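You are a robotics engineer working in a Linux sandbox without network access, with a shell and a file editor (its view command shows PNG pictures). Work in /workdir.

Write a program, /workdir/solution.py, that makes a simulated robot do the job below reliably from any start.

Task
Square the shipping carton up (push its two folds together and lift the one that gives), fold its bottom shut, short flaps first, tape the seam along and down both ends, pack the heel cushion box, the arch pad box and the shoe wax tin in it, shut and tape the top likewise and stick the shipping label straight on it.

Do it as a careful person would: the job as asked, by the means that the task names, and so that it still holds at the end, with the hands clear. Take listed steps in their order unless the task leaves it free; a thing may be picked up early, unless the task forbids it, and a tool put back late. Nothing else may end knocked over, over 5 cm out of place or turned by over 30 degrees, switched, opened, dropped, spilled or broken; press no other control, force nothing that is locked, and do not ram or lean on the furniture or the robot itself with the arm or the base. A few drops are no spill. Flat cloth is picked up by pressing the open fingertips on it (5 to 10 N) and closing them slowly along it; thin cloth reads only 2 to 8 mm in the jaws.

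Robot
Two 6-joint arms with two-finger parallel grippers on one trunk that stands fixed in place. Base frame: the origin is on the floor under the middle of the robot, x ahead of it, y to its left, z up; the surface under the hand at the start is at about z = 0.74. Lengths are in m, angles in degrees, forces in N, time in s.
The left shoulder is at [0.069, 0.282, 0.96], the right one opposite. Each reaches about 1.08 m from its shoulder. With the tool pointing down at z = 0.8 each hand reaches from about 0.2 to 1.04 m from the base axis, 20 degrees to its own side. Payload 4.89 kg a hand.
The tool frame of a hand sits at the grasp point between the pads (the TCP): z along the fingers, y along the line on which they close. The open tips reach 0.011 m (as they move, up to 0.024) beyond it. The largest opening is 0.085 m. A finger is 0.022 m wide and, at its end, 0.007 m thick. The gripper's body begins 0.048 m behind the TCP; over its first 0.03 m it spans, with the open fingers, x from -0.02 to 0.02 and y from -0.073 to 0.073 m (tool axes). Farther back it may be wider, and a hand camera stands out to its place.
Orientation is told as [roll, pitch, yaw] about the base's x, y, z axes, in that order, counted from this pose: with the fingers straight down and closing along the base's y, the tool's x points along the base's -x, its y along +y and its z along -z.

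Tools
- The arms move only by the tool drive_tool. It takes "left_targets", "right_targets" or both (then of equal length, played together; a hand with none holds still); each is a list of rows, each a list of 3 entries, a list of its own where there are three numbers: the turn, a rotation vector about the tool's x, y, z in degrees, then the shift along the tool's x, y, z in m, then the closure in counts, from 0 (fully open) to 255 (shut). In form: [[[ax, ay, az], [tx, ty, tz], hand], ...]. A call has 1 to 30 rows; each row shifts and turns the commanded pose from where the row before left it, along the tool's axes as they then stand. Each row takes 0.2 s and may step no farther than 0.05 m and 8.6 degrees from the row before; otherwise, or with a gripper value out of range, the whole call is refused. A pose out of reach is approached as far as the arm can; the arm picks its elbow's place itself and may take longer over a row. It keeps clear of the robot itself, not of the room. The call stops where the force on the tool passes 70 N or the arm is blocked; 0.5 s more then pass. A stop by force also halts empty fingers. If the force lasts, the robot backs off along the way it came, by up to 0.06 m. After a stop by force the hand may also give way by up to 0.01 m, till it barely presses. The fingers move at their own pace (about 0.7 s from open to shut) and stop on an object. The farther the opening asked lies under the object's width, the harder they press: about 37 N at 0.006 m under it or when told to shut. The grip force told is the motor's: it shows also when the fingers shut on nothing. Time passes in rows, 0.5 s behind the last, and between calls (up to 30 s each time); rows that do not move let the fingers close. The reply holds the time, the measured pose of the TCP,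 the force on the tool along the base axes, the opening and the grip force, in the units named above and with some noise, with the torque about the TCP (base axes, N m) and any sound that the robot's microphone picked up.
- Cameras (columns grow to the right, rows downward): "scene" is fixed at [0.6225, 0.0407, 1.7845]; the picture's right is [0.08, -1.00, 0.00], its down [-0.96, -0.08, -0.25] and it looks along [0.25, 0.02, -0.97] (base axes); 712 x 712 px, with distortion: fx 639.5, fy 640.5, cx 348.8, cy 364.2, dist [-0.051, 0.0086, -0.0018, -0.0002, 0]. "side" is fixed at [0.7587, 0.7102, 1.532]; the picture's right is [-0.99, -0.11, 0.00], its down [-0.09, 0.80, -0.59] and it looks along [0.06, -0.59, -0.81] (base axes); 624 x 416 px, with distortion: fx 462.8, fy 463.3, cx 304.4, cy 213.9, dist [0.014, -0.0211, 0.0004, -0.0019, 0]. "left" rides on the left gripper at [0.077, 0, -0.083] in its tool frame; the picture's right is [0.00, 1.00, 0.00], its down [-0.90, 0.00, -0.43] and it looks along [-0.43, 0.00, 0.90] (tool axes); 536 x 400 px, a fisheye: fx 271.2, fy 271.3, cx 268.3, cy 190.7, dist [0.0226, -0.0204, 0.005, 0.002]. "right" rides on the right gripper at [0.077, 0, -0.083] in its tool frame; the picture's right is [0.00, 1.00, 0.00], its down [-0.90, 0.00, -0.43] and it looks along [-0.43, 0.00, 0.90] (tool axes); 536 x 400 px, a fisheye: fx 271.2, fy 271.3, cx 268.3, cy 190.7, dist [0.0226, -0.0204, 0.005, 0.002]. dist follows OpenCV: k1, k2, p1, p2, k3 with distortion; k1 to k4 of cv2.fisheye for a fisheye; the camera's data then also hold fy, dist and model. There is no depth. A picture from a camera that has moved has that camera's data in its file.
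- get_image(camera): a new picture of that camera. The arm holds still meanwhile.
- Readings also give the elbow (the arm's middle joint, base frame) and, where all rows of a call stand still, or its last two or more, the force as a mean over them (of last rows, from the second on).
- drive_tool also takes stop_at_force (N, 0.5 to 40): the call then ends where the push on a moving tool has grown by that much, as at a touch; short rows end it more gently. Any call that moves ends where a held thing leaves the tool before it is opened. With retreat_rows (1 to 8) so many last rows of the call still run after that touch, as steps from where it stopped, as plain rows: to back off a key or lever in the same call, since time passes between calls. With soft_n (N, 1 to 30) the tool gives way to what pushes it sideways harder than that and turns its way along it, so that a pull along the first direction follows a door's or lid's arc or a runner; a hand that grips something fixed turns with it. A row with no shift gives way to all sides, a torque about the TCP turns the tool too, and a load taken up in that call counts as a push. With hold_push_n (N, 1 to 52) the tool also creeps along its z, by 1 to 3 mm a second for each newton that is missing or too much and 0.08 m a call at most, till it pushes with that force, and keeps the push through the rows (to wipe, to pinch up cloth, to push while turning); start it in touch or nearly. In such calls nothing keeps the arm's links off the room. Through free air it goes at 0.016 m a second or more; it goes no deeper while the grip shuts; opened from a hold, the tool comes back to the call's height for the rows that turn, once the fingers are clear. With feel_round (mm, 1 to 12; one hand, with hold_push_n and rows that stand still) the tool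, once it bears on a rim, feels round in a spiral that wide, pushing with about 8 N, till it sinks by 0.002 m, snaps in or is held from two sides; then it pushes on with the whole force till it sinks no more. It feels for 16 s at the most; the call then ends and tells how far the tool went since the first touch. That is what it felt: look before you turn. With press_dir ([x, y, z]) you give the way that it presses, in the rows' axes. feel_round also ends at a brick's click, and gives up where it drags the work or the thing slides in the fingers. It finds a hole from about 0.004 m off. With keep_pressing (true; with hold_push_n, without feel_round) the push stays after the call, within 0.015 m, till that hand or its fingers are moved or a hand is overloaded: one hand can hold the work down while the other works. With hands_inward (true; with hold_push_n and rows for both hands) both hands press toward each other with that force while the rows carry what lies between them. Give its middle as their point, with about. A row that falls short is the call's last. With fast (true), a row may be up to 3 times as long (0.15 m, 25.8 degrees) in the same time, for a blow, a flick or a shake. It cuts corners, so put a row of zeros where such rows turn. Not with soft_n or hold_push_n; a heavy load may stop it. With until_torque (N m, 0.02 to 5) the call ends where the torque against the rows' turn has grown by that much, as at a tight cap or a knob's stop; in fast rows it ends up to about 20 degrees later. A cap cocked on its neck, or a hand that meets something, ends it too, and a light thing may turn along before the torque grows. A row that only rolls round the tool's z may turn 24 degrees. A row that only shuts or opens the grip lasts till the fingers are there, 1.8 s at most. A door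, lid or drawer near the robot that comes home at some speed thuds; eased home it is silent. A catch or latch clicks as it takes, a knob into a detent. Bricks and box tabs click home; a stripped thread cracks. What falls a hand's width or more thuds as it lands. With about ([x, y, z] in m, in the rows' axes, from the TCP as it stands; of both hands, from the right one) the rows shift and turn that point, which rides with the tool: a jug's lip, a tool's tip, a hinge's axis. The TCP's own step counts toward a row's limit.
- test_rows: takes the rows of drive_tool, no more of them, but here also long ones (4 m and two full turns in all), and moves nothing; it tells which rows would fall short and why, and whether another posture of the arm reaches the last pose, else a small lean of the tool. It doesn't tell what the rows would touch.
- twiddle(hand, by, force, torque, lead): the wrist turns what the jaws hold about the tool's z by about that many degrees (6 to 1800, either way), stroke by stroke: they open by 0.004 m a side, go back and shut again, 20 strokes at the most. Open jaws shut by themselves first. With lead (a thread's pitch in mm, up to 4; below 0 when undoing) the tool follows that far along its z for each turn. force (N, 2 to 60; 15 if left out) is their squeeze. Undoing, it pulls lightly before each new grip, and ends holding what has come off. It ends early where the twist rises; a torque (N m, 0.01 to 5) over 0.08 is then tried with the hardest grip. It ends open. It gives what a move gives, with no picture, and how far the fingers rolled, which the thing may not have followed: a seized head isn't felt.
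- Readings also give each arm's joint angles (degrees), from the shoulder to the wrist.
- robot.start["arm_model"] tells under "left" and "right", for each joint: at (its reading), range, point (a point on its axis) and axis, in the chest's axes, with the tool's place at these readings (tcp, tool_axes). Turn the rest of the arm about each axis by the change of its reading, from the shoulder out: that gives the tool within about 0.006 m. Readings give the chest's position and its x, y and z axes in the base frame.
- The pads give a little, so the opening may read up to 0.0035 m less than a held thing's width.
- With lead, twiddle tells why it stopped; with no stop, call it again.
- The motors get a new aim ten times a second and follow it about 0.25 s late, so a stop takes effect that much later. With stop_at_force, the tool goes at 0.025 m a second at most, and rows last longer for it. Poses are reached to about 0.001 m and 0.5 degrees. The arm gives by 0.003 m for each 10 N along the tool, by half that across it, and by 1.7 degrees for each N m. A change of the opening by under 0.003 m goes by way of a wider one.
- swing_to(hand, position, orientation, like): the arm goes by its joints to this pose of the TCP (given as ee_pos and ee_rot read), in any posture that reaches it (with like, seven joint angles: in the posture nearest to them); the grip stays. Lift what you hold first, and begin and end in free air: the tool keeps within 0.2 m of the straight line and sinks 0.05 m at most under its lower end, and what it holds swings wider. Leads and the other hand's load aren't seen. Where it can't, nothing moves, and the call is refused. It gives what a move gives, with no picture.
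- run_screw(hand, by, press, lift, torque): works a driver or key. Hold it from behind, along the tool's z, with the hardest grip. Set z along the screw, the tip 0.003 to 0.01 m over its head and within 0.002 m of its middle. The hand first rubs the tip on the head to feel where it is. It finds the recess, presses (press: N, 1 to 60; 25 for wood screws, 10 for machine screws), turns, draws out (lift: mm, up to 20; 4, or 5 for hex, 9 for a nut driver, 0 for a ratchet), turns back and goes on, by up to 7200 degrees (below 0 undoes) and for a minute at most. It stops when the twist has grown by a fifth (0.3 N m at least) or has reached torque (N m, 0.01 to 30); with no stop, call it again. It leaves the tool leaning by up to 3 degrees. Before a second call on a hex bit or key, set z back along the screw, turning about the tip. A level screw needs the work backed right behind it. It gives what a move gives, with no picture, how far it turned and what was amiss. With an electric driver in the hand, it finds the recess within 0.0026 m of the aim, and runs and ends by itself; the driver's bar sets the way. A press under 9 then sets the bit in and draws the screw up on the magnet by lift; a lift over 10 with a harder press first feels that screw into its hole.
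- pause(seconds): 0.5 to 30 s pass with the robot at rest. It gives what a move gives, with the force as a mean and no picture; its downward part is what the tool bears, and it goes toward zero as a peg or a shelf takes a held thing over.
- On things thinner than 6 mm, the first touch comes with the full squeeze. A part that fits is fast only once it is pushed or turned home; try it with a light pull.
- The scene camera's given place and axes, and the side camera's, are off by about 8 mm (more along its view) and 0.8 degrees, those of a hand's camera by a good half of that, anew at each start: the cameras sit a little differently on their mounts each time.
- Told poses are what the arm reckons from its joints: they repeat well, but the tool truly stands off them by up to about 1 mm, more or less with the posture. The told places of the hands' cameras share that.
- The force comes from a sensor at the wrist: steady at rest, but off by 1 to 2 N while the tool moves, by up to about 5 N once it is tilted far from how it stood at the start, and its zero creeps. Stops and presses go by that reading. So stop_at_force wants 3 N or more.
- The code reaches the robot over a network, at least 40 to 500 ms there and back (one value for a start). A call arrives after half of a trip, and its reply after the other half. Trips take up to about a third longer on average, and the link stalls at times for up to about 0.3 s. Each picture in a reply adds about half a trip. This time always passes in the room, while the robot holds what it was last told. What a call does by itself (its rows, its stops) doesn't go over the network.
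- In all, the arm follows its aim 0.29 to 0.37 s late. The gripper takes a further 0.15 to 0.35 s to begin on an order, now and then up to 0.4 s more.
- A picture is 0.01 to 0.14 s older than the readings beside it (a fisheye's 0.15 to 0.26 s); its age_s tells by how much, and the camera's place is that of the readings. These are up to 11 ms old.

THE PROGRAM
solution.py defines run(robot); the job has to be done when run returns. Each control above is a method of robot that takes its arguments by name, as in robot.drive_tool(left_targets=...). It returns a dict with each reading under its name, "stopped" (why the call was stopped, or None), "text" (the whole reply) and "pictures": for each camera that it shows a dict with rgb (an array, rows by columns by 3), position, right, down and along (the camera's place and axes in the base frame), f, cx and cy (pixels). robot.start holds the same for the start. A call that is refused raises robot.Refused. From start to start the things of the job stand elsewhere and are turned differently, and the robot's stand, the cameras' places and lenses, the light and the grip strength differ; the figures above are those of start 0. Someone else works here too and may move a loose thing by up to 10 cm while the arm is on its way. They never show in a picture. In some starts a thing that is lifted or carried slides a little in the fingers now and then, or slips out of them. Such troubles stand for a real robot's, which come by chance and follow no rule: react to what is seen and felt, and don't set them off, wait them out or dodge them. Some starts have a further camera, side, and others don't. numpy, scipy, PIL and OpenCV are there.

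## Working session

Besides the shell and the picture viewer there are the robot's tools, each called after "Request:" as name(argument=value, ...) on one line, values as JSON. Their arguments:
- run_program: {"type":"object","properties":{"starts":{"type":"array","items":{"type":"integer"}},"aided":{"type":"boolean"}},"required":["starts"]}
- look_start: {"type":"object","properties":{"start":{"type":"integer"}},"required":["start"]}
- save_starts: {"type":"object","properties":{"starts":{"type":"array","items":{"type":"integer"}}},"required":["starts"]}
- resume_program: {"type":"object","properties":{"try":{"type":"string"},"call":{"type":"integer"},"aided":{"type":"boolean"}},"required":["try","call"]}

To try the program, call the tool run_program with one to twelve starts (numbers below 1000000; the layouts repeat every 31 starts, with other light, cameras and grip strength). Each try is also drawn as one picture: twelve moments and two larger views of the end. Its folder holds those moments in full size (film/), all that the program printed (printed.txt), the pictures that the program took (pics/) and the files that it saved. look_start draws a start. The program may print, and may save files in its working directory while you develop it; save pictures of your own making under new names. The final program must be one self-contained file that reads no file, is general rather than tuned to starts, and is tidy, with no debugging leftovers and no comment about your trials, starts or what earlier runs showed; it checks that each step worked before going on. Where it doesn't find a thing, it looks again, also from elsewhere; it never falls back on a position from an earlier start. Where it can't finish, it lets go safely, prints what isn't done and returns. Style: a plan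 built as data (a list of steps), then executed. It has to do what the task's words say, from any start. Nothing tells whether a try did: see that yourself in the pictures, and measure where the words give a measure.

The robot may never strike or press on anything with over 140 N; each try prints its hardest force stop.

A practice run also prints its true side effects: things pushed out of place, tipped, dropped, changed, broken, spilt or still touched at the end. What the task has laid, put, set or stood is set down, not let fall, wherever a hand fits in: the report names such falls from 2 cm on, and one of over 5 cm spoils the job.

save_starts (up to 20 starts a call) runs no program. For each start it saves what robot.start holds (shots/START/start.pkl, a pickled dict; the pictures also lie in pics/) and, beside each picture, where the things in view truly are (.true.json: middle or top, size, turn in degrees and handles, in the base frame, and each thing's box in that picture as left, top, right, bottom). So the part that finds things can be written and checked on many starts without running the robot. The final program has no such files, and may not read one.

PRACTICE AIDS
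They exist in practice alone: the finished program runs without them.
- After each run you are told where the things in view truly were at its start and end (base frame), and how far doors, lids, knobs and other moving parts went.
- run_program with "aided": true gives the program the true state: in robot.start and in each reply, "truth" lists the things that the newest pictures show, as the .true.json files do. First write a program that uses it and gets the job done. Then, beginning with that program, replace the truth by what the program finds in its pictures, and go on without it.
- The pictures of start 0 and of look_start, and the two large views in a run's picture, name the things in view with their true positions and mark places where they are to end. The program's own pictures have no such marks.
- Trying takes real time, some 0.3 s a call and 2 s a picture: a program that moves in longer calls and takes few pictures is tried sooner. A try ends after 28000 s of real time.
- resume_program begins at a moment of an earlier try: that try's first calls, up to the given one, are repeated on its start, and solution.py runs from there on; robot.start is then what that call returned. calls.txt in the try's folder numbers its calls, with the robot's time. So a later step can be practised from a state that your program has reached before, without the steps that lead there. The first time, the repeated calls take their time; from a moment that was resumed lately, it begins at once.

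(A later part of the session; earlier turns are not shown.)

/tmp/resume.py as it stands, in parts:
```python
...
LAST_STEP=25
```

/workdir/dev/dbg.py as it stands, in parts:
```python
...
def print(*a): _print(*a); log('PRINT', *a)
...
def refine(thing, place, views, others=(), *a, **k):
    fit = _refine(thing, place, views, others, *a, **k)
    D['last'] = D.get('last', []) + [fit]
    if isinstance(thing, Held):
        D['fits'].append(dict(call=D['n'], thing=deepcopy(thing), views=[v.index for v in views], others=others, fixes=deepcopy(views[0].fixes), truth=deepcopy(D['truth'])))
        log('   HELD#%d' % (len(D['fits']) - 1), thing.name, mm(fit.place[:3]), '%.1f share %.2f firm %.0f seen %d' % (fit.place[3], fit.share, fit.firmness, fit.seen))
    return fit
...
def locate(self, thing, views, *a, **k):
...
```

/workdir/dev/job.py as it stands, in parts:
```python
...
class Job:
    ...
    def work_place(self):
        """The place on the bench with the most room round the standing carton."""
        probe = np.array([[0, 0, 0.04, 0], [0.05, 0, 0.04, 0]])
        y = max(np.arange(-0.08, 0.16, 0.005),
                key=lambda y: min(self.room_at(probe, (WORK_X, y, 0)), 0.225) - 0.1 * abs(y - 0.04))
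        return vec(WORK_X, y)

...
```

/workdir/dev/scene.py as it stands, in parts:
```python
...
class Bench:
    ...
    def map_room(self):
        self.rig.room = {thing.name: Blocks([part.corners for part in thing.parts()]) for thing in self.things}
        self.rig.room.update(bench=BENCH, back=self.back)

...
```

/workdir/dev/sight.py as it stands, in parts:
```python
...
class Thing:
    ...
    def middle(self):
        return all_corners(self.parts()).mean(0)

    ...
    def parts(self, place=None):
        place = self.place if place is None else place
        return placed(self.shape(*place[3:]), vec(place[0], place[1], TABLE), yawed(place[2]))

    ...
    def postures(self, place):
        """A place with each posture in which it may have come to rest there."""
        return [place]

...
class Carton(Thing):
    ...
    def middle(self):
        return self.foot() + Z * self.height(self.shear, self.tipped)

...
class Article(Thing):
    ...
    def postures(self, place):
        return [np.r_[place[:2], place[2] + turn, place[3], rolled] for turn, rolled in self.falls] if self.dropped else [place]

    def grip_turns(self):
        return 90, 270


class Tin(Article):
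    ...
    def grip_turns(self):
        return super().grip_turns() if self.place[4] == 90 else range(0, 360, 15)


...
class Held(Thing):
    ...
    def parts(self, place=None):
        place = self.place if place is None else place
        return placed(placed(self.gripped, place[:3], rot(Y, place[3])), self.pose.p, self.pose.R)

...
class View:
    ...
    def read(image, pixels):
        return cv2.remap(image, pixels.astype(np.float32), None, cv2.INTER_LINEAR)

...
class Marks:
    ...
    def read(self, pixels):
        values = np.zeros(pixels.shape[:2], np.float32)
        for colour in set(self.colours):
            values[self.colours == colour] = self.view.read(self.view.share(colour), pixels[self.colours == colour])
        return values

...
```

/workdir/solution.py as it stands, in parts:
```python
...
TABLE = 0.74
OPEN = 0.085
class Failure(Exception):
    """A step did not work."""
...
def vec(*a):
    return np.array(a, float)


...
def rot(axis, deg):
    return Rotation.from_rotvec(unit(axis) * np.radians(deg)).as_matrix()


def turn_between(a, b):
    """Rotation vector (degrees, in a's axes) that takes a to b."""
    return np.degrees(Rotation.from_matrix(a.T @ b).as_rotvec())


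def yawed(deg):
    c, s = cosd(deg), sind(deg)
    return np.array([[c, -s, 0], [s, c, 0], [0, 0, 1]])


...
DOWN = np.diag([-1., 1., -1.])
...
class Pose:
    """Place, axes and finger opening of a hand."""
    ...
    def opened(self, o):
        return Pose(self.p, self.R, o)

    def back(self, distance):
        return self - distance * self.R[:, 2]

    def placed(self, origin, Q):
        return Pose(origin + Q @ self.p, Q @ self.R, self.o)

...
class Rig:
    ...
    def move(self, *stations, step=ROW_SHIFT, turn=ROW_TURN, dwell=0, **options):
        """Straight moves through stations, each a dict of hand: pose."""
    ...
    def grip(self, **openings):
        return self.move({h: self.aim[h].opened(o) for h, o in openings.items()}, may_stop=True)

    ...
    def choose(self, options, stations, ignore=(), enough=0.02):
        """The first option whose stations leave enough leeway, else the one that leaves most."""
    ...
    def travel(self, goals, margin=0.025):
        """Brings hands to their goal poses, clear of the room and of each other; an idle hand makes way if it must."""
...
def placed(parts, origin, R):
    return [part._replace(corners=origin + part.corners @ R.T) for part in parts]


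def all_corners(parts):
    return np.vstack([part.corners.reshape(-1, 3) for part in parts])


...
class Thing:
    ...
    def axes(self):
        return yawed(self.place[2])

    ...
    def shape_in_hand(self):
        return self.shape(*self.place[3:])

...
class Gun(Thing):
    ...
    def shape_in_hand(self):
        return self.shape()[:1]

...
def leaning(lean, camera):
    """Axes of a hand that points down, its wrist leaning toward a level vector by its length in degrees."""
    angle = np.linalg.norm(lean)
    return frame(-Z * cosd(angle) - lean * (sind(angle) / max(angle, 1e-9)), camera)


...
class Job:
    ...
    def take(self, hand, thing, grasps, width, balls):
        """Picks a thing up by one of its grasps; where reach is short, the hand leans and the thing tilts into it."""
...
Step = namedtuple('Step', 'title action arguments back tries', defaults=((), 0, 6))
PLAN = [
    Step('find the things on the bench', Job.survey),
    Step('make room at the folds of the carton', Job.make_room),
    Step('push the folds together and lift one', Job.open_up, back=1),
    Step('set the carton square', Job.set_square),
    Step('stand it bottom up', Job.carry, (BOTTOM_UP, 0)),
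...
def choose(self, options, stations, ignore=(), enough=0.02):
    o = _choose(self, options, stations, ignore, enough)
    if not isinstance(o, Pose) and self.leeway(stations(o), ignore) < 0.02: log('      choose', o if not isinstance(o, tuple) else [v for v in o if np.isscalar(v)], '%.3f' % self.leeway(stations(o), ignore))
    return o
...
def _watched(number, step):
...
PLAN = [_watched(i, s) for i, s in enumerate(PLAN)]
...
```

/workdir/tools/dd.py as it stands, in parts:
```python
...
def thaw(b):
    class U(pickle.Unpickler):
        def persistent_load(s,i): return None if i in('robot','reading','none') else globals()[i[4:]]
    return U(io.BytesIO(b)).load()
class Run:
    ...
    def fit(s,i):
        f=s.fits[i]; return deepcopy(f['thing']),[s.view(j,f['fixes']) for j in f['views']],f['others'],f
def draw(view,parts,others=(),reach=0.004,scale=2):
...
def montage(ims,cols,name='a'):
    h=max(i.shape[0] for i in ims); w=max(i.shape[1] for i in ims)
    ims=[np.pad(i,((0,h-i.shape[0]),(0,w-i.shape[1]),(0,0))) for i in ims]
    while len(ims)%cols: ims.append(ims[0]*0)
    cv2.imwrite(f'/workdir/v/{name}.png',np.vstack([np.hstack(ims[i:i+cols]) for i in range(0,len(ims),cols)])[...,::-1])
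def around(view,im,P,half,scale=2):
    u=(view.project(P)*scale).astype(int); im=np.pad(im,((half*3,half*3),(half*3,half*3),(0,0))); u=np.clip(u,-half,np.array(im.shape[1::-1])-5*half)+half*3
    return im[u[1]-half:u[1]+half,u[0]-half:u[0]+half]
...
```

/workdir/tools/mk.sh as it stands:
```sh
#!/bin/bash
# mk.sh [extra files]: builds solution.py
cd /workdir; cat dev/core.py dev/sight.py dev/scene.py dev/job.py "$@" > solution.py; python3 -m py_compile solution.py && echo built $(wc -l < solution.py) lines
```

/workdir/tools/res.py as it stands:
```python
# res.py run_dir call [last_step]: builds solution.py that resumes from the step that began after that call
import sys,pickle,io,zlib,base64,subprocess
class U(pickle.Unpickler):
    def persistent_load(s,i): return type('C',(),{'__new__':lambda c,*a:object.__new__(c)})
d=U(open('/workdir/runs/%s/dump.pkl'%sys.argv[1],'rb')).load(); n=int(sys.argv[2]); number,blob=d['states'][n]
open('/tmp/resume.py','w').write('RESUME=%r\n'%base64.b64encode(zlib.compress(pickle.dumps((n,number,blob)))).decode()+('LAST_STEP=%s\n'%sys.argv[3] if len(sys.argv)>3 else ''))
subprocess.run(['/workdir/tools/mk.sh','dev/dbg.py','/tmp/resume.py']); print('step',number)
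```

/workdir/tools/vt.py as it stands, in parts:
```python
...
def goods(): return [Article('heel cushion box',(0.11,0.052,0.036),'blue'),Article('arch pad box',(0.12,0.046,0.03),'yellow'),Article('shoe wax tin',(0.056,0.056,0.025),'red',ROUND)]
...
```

```bash
cd /workdir; cat > /tmp/a.py <<'E'
exec(open('/workdir/tools/dd.py').read())
R=Run('046_start118')
number,blob=R.d['states'][232]; job=thaw(blob); b=job.bench
for t in list(b.goods.values()): t.place=np.r_[t.place,0]; t.dropped=False
for t in (b.gun,b.feeder,b.board,b.carton): t.dropped=False
tin=b.goods['shoe wax tin']
for i in (39,40,42,54):
    th,views,others,f=R.fit(i); tin.place=np.r_[th.place,0]; tin.elsewhere=th.elsewhere; tin.dropped=True
    t0=time.process_time(); ok=b.locate(tin,views); print(ok,tin.place*[1000,1000,1,1000,1],time.process_time()-t0, refine(tin,tin.place,views,others)[1:])
    print([round(float(refine(tin,p,views,others).share),2) for p in tin.postures(tin.place)])
b.map_room(); print(job.work_place(), b.carton.place)
E
python3 /tmp/a.py; grep "== step" runs/046_start118/log.txt | tail -5
```

```text
True [823.8 200.1   0.    0.  180. ] 2.99236103 (np.float64(0.8796296296296297), np.float64(38.5669747102637), np.int64(108))
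[0.48, 0.88, 0.43, 0.42, 0.21, 0.23, 0.32, 0.38, 0.34, 0.42, 0.35, 0.27, 0.31, 0.3]
True [824.  200.9   0.    0.  180. ] 2.9190204790000003 (np.float64(0.8783783783783784), np.float64(24.374444868986828), np.int64(74))
[0.46, 0.88, 0.29, 0.4, 0.48, 0.47, 0.51, 0.49, 0.52, 0.42, 0.29, 0.28, 0.28, 0.24]
True [824.  200.7   0.    0.  180. ] 2.982759596000001 (np.float64(0.9054054054054054), np.float64(25.020174588644743), np.int64(74))
[0.48, 0.91, 0.36, 0.47, 0.49, 0.49, 0.5, 0.39, 0.27, 0.2, 0.25, 0.21, 0.29, 0.4]
True [823.9 200.6   0.    0.  180. ] 2.974109158000001 (np.float64(0.8918918918918919), np.float64(24.417418708977177), np.int64(74))
[0.47, 0.89, 0.37, 0.46, 0.52, 0.49, 0.47, 0.4, 0.27, 0.21, 0.24, 0.24, 0.29, 0.4]
[ 0.7 -0. ] [  0.7   0.   49.1  89.3   1.    1.4 270. ]
== step 12 stand it top up after call 166 rss 328
== step 13 turn its top seam to the gun after call 179 rss 328
== step 14 pack the heel cushion box after call 192 rss 328
== step 15 pack the arch pad box after call 212 rss 328
== step 16 pack the shoe wax tin after call 232 rss 328
```

```bash
cd /workdir; cat > dev/tumble.py <<'E'

def _migrate(job):
    b = job.bench
    for t in b.goods.values():
        if len(t.place) == 4: t.place = np.r_[t.place, 0]
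    for t in (b.gun, b.feeder, b.board, b.carton, *b.goods.values()): t.dropped = getattr(t, 'dropped', False)
def tumble(job, name, axis, angle, spot, height):
    _migrate(job)
    rig, bench = job.rig, job.bench; article = bench.goods[name]
    if article.dropped: return
    grasp = Pose(Z * 0.028, leaning(-Y * 3, Y), 0.0); corners = all_corners(article.shape_in_hand())
    grasps = sorted((grasp.placed(Z * article.place[3], yawed(t)) for t in article.grip_turns()), key=lambda o: np.linalg.norm(turn_between(article.axes() @ o.R, DOWN)))
    job.take('left', article, grasps, article.size[1], np.c_[corners, np.full(len(corners), 0.002)])
    options = [Pose(vec(*spot, TABLE + height), yawed(y) @ DOWN @ rot(axis, angle * s), 0.0) for y in range(0, 360, 15) for s in (1, -1)]
    pose = rig.choose(options, lambda p: [{'left': p.opened(OPEN)}, {'left': p + Z * 0.12}], (), 0.02)
    rig.travel({'left': pose + Z * 0.12}); rig.move({'left': pose}, stop_at_force=6); rig.grip(left=OPEN)
    rig.move({'left': rig.aim['left'].back(0.06) + Z * 0.01}, {'left': rig.aim['left'].back(0.06) + Z * 0.12}, may_stop=True); rig.grip(left=0.0)
    raise Failure('tumbled for practice')
PLAN[14:14] = [_watched(14, Step('tumble', tumble, ('heel cushion box', X, 72, (0.70, 0.40), 0.06)))]
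PLAN[17:17] = [_watched(17, Step('tumble', tumble, ('shoe wax tin', Y, 82, (0.72, 0.36), 0.045)))]
STEPS = len(PLAN); LAST_STEP = 19
E
python3 tools/res.py 046_start118 192; cat dev/tumble.py >> solution.py; python3 -m py_compile solution.py
```

```text
built 2066 lines
step 14
```

Request:
resume_program(try="046_start118", call=192)

```text
start 118: the program ran to its end; ended at 694 s after 127 calls; force stops 0; side effects: none; picture: runs/047_start118/film.png
truly, at the start (base frame, m): shipping carton middle [0.788, 0.07, 0.742], turned -90.0 degrees; heel cushion box middle [0.913, 0.448, 0.767], turned 166.0 degrees; shipping carton inside top [0.743, 0.07, 0.833], turned -90.0 degrees; arch pad box middle [0.894, 0.37, 0.764], turned 166.0 degrees; shoe wax tin middle [0.874, 0.294, 0.761], turned 166.0 degrees; shipping label middle [0.709, -0.34, 0.815], turned -90.0 degrees; shipping carton back bottom flap middle [0.692, -0.11, 0.752], turned to 0.0 degrees (shut 90.0, open 0.0); shipping carton right bottom flap middle [0.696, -0.13, 0.745], turned to -0.0 degrees (shut 90.0, open 0.0); shipping carton back wall middle [0.788, -0.11, 0.752], turned to 178.0 degrees (shut 90.0, open 0.0); shipping carton right wall middle [0.788, -0.13, 0.745], turned to 2.0 degrees (shut 90.0, open 0.0); order board middle [0.894, 0.372, 0.744], turned 166.0 degrees; label feeder middle [0.723, -0.34, 0.777], turned -90.0 degrees; shipping carton front bottom flap middle [0.692, 0.07, 0.742], turned to 0.0 degrees (shut 90.0, open 0.0); shipping carton left bottom flap middle [0.696, 0.09, 0.749], turned to 0.0 degrees (shut 90.0, open 0.0); shipping carton left wall middle [0.788, 0.09, 0.749], turned to 2.0 degrees (shut 90.0, open 0.0); shipping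 carton back top flap middle [0.884, -0.11, 0.752], turned to 0.0 degrees (shut 90.0, open 0.0)
truly, at the end (base frame, m): shipping carton middle [0.794, 0.112, 0.792], turned -41.0 degrees; heel cushion box middle [0.728, 0.089, 0.765], turned 50.0 degrees; shipping carton inside top [0.734, 0.043, 0.748], turned -41.0 degrees; arch pad box middle [0.776, 0.036, 0.762], turned -131.0 degrees; shoe wax tin middle [0.677, 0.02, 0.774], turned -130.0 degrees; shipping label middle [0.709, -0.34, 0.815], turned -90.0 degrees; shipping carton back top flap middle [0.676, -0.028, 0.889], turned to 1.0 degrees (shut 90.0, open 0.0); shipping carton right top flap middle [0.787, -0.005, 0.858], turned to 66.2 degrees (shut 90.0, open 0.0); shipping carton left top flap middle [0.682, 0.088, 0.858], turned to 66.3 degrees (shut 90.0, open 0.0); shipping carton front top flap middle [0.794, 0.113, 0.889], turned to -1.1 degrees (shut 90.0, open 0.0); shipping carton right wall middle [0.819, -0.032, 0.792], turned to 89.0 degrees (shut 90.0, open 0.0); shipping carton left wall middle [0.65, 0.115, 0.792], turned to 89.0 degrees (shut 90.0, open 0.0); shipping carton back wall middle [0.676, -0.029, 0.792], turned to 91.0 degrees (shut 90.0, open 0.0); shipping carton right bottom flap middle [0.784, -0.002, 0.745], turned to 89.7 degrees (shut 90.0, open 0.0); shipping carton left bottom flap middle [0.685, 0.085, 0.745], turned to 89.7 degrees (shut 90.0, open 0.0); shipping carton back bottom flap middle [0.706, 0.006, 0.742], turned to 90.0 degrees (shut 90.0, open 0.0)
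truly, parts that move: shipping carton back bottom flap turns from 90 (shut) to 0 (open) degrees: 0 at the start, 0 to 90.3 on the way, 90 at the end; shipping carton right bottom flap turns from 90 (shut) to 0 (open) degrees: -0 at the start, -0 to 124.1 on the way, 89.7 at the end; shipping carton back wall turns from 90 (shut) to 0 (open) degrees: 178 at the start, 48.4 to 178 on the way, 91 at the end; shipping carton right wall turns from 90 (shut) to 0 (open) degrees: 2 at the start, 2 to 131.6 on the way, 89 at the end; shipping carton front bottom flap turns from 90 (shut) to 0 (open) degrees: 0 at the start, 0 to 90.3 on the way, 90 at the end; shipping carton left bottom flap turns from 90 (shut) to 0 (open) degrees: 0 at the start, 0 to 114.9 on the way, 89.7 at the end; shipping carton left wall turns from 90 (shut) to 0 (open) degrees: 2 at the start, 2 to 131.6 on the way, 89 at the end; shipping carton back top flap turns from 90 (shut) to 0 (open) degrees: 0 at the start, 0 to 2.7 on the way, 1 at the end
Trouble while trying to tumble: tumbled for practice.
Trouble while trying to tumble: tumbled for practice.
The carton is packed, taped and labelled.
```

```bash
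cd /workdir; grep -vE "SYNC" runs/047_start118/log.txt | grep -E "loc|HELD|NOTF|FAIL|==|set_down|gr\[" | cut -c1-150; python3 - <<'E'
import cv2,numpy as np,glob
fs=sorted(glob.glob('/workdir/runs/047_start118/film/*.png')); print(fs)
ims=[cv2.resize(cv2.imread(f),(400,400),interpolation=cv2.INTER_AREA) for f in fs]
cv2.imwrite('/workdir/v/a.png',np.vstack([np.hstack(ims[i:i+4]) for i in (0,4,8)]))
E
```

```text
== step 14 tumble after call 192 rss 94
199 444.4 take:1531/gr[1] |l 916 448 778 F-0.4 0.9 3.5 o50.8
   HELD#1 heel cushion box 0.4 1.9 2.1 -1.0 share 1.00 firm 12 seen 36
205 462.0 tumble:2082/gr[1] |l 701 400 800 F0.5 0.8 3.6 o85.3
207 466.0 tumble:2083/gr[1] |l 672 351 939 F-0.1 1.9 2.8 o0.0
FAILURE tumbled for practice [('tumble', 2084)]
   loc#2 heel cush 717.0 427.6 -27.2 0.0 0.0 | sh 0.96 fm 49 n 156 fits 8 cpu 0.8
   loc#3 carton 735.7 39.4 49.4 88.5 1.1 1.4 270.0 | sh 0.89 fm 148 n 446 fits 4 cpu 1.0
== step 14 tumble after call 219 rss 157
== step 14 pack the heel cushion box after call 219 rss 157
226 501.0 take:1531/gr[1] |l 717 429 769 F-0.7 -0.2 3.4 o50.8
   HELD#5 heel cushion box -0.3 2.0 2.2 -0.3 share 0.94 firm 11 seen 35
   loc#6 carton 734.8 40.8 49.6 88.5 1.1 1.4 270.0 | sh 0.83 fm 30 n 119 fits 1 cpu 0.2
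   HELD#7 heel cushion box -0.4 2.4 2.2 -0.5 share 1.00 firm 12 seen 35
237 525.4 set_down:1574[19] |l 728 89 776 F-0.7 -0.7 1.0 o50.8 STOP in row 15 (left hand): the force on the tool changed
238 527.0 set_down:1581/gr[1] |l 728 89 776 F0.0 -0.2 0.4 o64.9
== step 15 pack the arch pad box after call 239 rss 157
246 542.2 take:1531/gr[1] |l 895 371 776 F0.0 0.3 0.7 o45.1
   HELD#9 arch pad box -0.5 2.0 0.7 -0.7 share 1.00 firm 11 seen 32
   loc#10 carton 734.7 43.0 49.2 88.5 1.1 1.4 270.0 | sh 0.81 fm 18 n 79 fits 1 cpu 0.2
   HELD#11 arch pad box 0.5 1.6 3.4 -0.9 share 1.00 firm 12 seen 32
257 566.1 set_down:1574[19] |l 778 37 777 F-0.7 0.6 0.3 o44.7 STOP in row 15 (left hand): the force on the tool changed
258 567.9 set_down:1581/gr[1] |l 777 37 777 F0.0 0.2 0.3 o58.0
== step 17 tumble after call 259 rss 157
266 582.7 take:1531/gr[1] |l 874 296 777 F0.2 1.0 2.7 o55.6
   HELD#13 shoe wax tin -1.5 1.5 1.2 -1.5 share 0.54 firm 10 seen 48
   HELD#14 shoe wax tin 8.5 1.1 -16.0 -8.8 share 0.54 firm 4 seen 41
   HELD#15 shoe wax tin -10.1 0.9 16.0 4.9 share 0.41 firm 7 seen 51
   HELD#16 shoe wax tin 6.1 0.9 -13.4 -26.0 share 0.29 firm 2 seen 35
   HELD#17 shoe wax tin -18.6 -1.0 9.0 29.9 share 0.14 firm 2 seen 44
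272 599.9 tumble:2082/gr[1] |l 719 360 785 F0.1 2.6 -1.1 o85.3
274 604.1 tumble:2083/gr[1] |l 677 402 914 F0.4 2.9 -2.5 o0.0
FAILURE tumbled for practice [('tumble', 2084)]
   loc#18 shoe wax  702.7 327.8 45.0 0.0 90.0 | sh 0.72 fm 23 n 105 fits 98 cpu 4.0
   loc#19 carton 736.7 42.9 48.7 88.9 1.2 1.0 270.0 | sh 0.86 fm 157 n 447 fits 4 cpu 0.9
== step 17 tumble after call 285 rss 157
== step 16 pack the shoe wax tin after call 285 rss 157
292 640.5 take:1531/gr[1] |l 700 325 769 F0.4 0.0 0.9 o25.2
   HELD#21 shoe wax tin 0.0 0.0 0.0 0.0 share 0.00 firm 0 seen 6
   HELD#22 shoe wax tin 0.0 0.0 0.0 -25.0 share 0.00 firm 0 seen 7
   HELD#23 shoe wax tin 0.0 0.0 0.0 25.0 share 0.00 firm 0 seen 6
   HELD#24 shoe wax tin 0.0 0.0 0.0 -50.0 share 0.00 firm 0 seen 7
   HELD#25 shoe wax tin 0.0 0.0 0.0 50.0 share 0.00 firm 0 seen 6
   loc#26 carton 737.1 43.1 48.5 88.9 1.2 1.0 270.0 | sh 0.90 fm 40 n 129 fits 1 cpu 0.2
   HELD#27 shoe wax tin 0.0 0.0 0.0 0.0 share 0.00 firm 0 seen 6
   HELD#28 shoe wax tin 0.0 0.0 0.0 -25.0 share 0.00 firm 0 seen 6
   HELD#29 shoe wax tin 0.0 0.0 0.0 25.0 share 0.00 firm 0 seen 6
   HELD#30 shoe wax tin 0.0 0.0 0.0 -50.0 share 0.00 firm 0 seen 7
   HELD#31 shoe wax tin 0.0 0.0 0.0 50.0 share 0.00 firm 0 seen 6
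303 664.3 set_down:1574[19] |l 673 24 780 F-0.1 -0.3 0.6 o24.8 STOP in row 13 (left hand): the force on the tool changed
304 665.9 set_down:1581/gr[1] |l 673 24 780 F0.0 0.1 -0.7 o36.7
== step 17 fold the short top flaps after call 305 rss 157
   loc#32 carton 736.5 43.0 48.9 88.9 1.2 1.0 270.0 | sh 0.91 fm 126 n 347 fits 1 cpu 0.2
   loc#33 carton 736.2 43.1 48.8 88.8 96.0 0.5 270.0 | sh 0.91 fm 201 n 529 fits 4 cpu 0.9
['/workdir/runs/047_start118/film/00_0s.png', '/workdir/runs/047_start118/film/01_40s.png', '/workdir/runs/047_start118/film/02_86s.png', '/workdir/runs/047_start118/film/03_123s.png', '/workdir/runs/047_start118/film/04_181s.png', '/workdir/runs/047_start118/film/05_232s.png', '/workdir/runs/047_start118/film/06_330s.png', '/workdir/runs/047_start118/film/07_417s.png', '/workdir/runs/047_start118/film/08_510s.png', '/workdir/runs/047_start118/film/09_605s.png', '/workdir/runs/047_start118/film/10_675s.png', '/workdir/runs/047_start118/film/11_694s.png']
```

View /workdir/runs/047_start118/film.png

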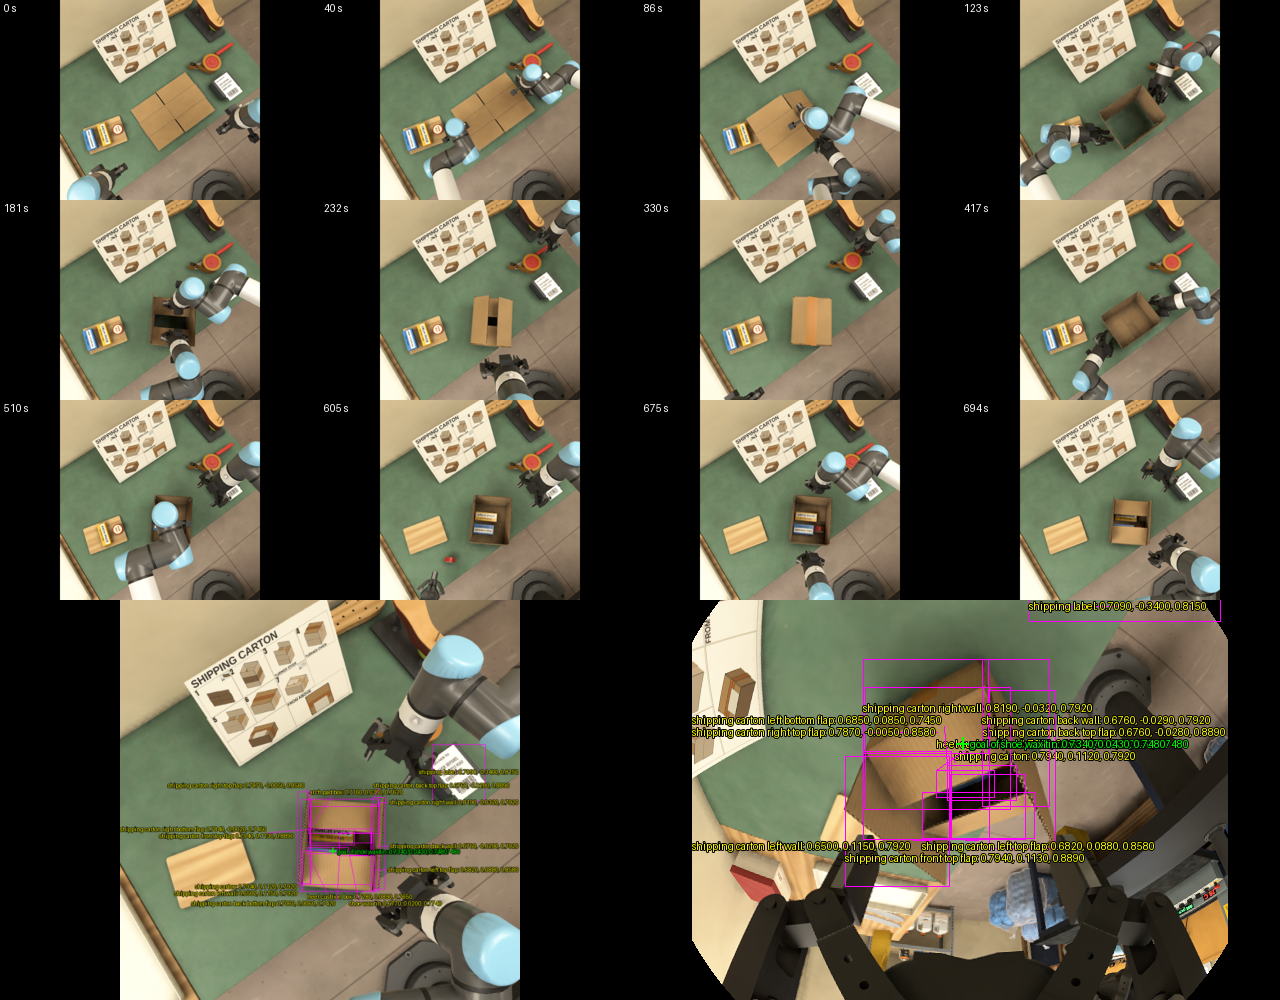

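```bash
cd /workdir; grep -h "HELD.*shoe wax" runs/04[36]_*/log.txt | awk '{print $5,$6,$7,$8,$10}' | tr '\n' '|'; cat > /tmp/a.py <<'E'
exec(open('/workdir/tools/dd.py').read())
R=Run('047_start118')
ims=[]
for i in (13,21):
    th,views,others,f=R.fit(i); v=views[0]
    im=draw(v,th.parts(),others,scale=3); ims.append(around(v,im,th.middle(),300,3))
montage(ims,2)
E
python3 /tmp/a.py
```

```text
-0.8 3.5 2.3 -1.3 1.00|0.6 3.7 -0.9 -0.1 0.98|-3.2 1.8 1.9 -1.4 1.00|-1.6 1.7 -0.1 0.5 1.00|-2.1 2.7 2.5 -0.5 0.91|-0.6 2.8 0.9 0.8 1.00|-1.7 1.1 1.3 -0.7 1.00|-0.6 0.7 -0.4 0.7 1.00|-2.1 1.2 1.3 -0.7 1.00|-0.5 1.3 -0.8 0.9 1.00|-1.5 2.0 1.3 -1.3 1.00|-0.4 2.0 0.1 0.3 0.98|-1.5 2.1 1.5 -1.8 0.98|0.0 2.2 -0.9 -0.0 1.00|-0.9 2.2 3.0 -1.2 1.00|0.3 2.3 1.4 0.2 1.00|-1.1 1.6 2.8 -1.3 1.00|0.2 1.4 0.9 -0.1 1.00|-0.8 2.9 1.1 -1.0 1.00|0.2 2.8 -0.2 -0.1 1.00|-0.5 4.1 -0.1 -0.8 1.00|0.7 4.1 -1.6 0.6 1.00|0.2 3.5 -0.5 -0.9 1.00|1.4 3.4 -2.1 0.7 1.00|-1.6 0.7 2.3 -0.8 1.00|-0.6 1.1 1.1 0.5 1.00|0.3 1.3 2.1 -1.0 1.00|0.9 1.5 1.1 0.3 1.00|-2.0 1.8 1.3 -0.7 1.00|-0.4 1.6 -0.7 0.9 1.00|-0.5 2.9 0.7 -1.0 1.00|0.9 3.3 -1.5 1.0 0.91|-0.6 1.0 0.8 -1.4 1.00|0.2 0.8 -1.8 0.4 1.00|-1.3 2.0 2.3 -0.8 1.00|-0.0 1.9 0.5 0.9 1.00|-0.7 2.7 1.5 -1.3 1.00|0.3 2.9 -0.8 0.5 1.00|
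```

View /workdir/v/a.png

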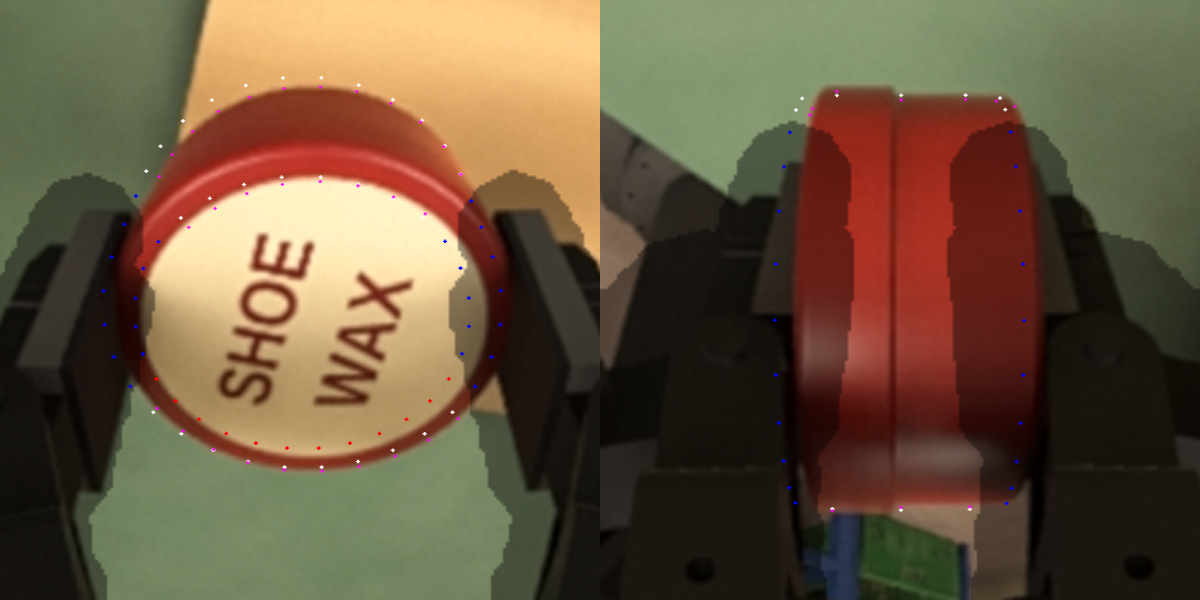

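```bash
cd /workdir && ls && wc -l dev/*.py && cat tools/mk.sh && ls runs | tail -20
```

```text
__pycache__
bak
dev
pics
runs
shots
solution.py
start0
tools
v
   452 dev/core.py
   162 dev/dbg.py
    39 dev/dbg_old.py
    19 dev/e1.py
    29 dev/e10.py
    15 dev/e11.py
    25 dev/e12.py
    31 dev/e13.py
    19 dev/e2.py
    28 dev/e3.py
    27 dev/e4.py
    42 dev/e5.py
    34 dev/e6.py
    38 dev/e7.py
    34 dev/e8.py
     7 dev/e9.py
   746 dev/job.py
    47 dev/kin.py
    96 dev/lib0.py
    44 dev/ops.py
    21 dev/s1.py
   180 dev/scene.py
   525 dev/sight.py
    12 dev/tp.py
    21 dev/tumble.py
    33 dev/x1.py
  2726 total
#!/bin/bash
# mk.sh [extra files]: builds solution.py
cd /workdir; cat dev/core.py dev/sight.py dev/scene.py dev/job.py "$@" > solution.py; python3 -m py_compile solution.py && echo built $(wc -l < solution.py) lines
043_start110
043_start120
043_start123
043_start94
043_start97
044_start120
045_start120
046_start101
046_start103
046_start107
046_start108
046_start112
046_start113
046_start114
046_start116
046_start118
046_start119
046_start96
046_start98
047_start118
```

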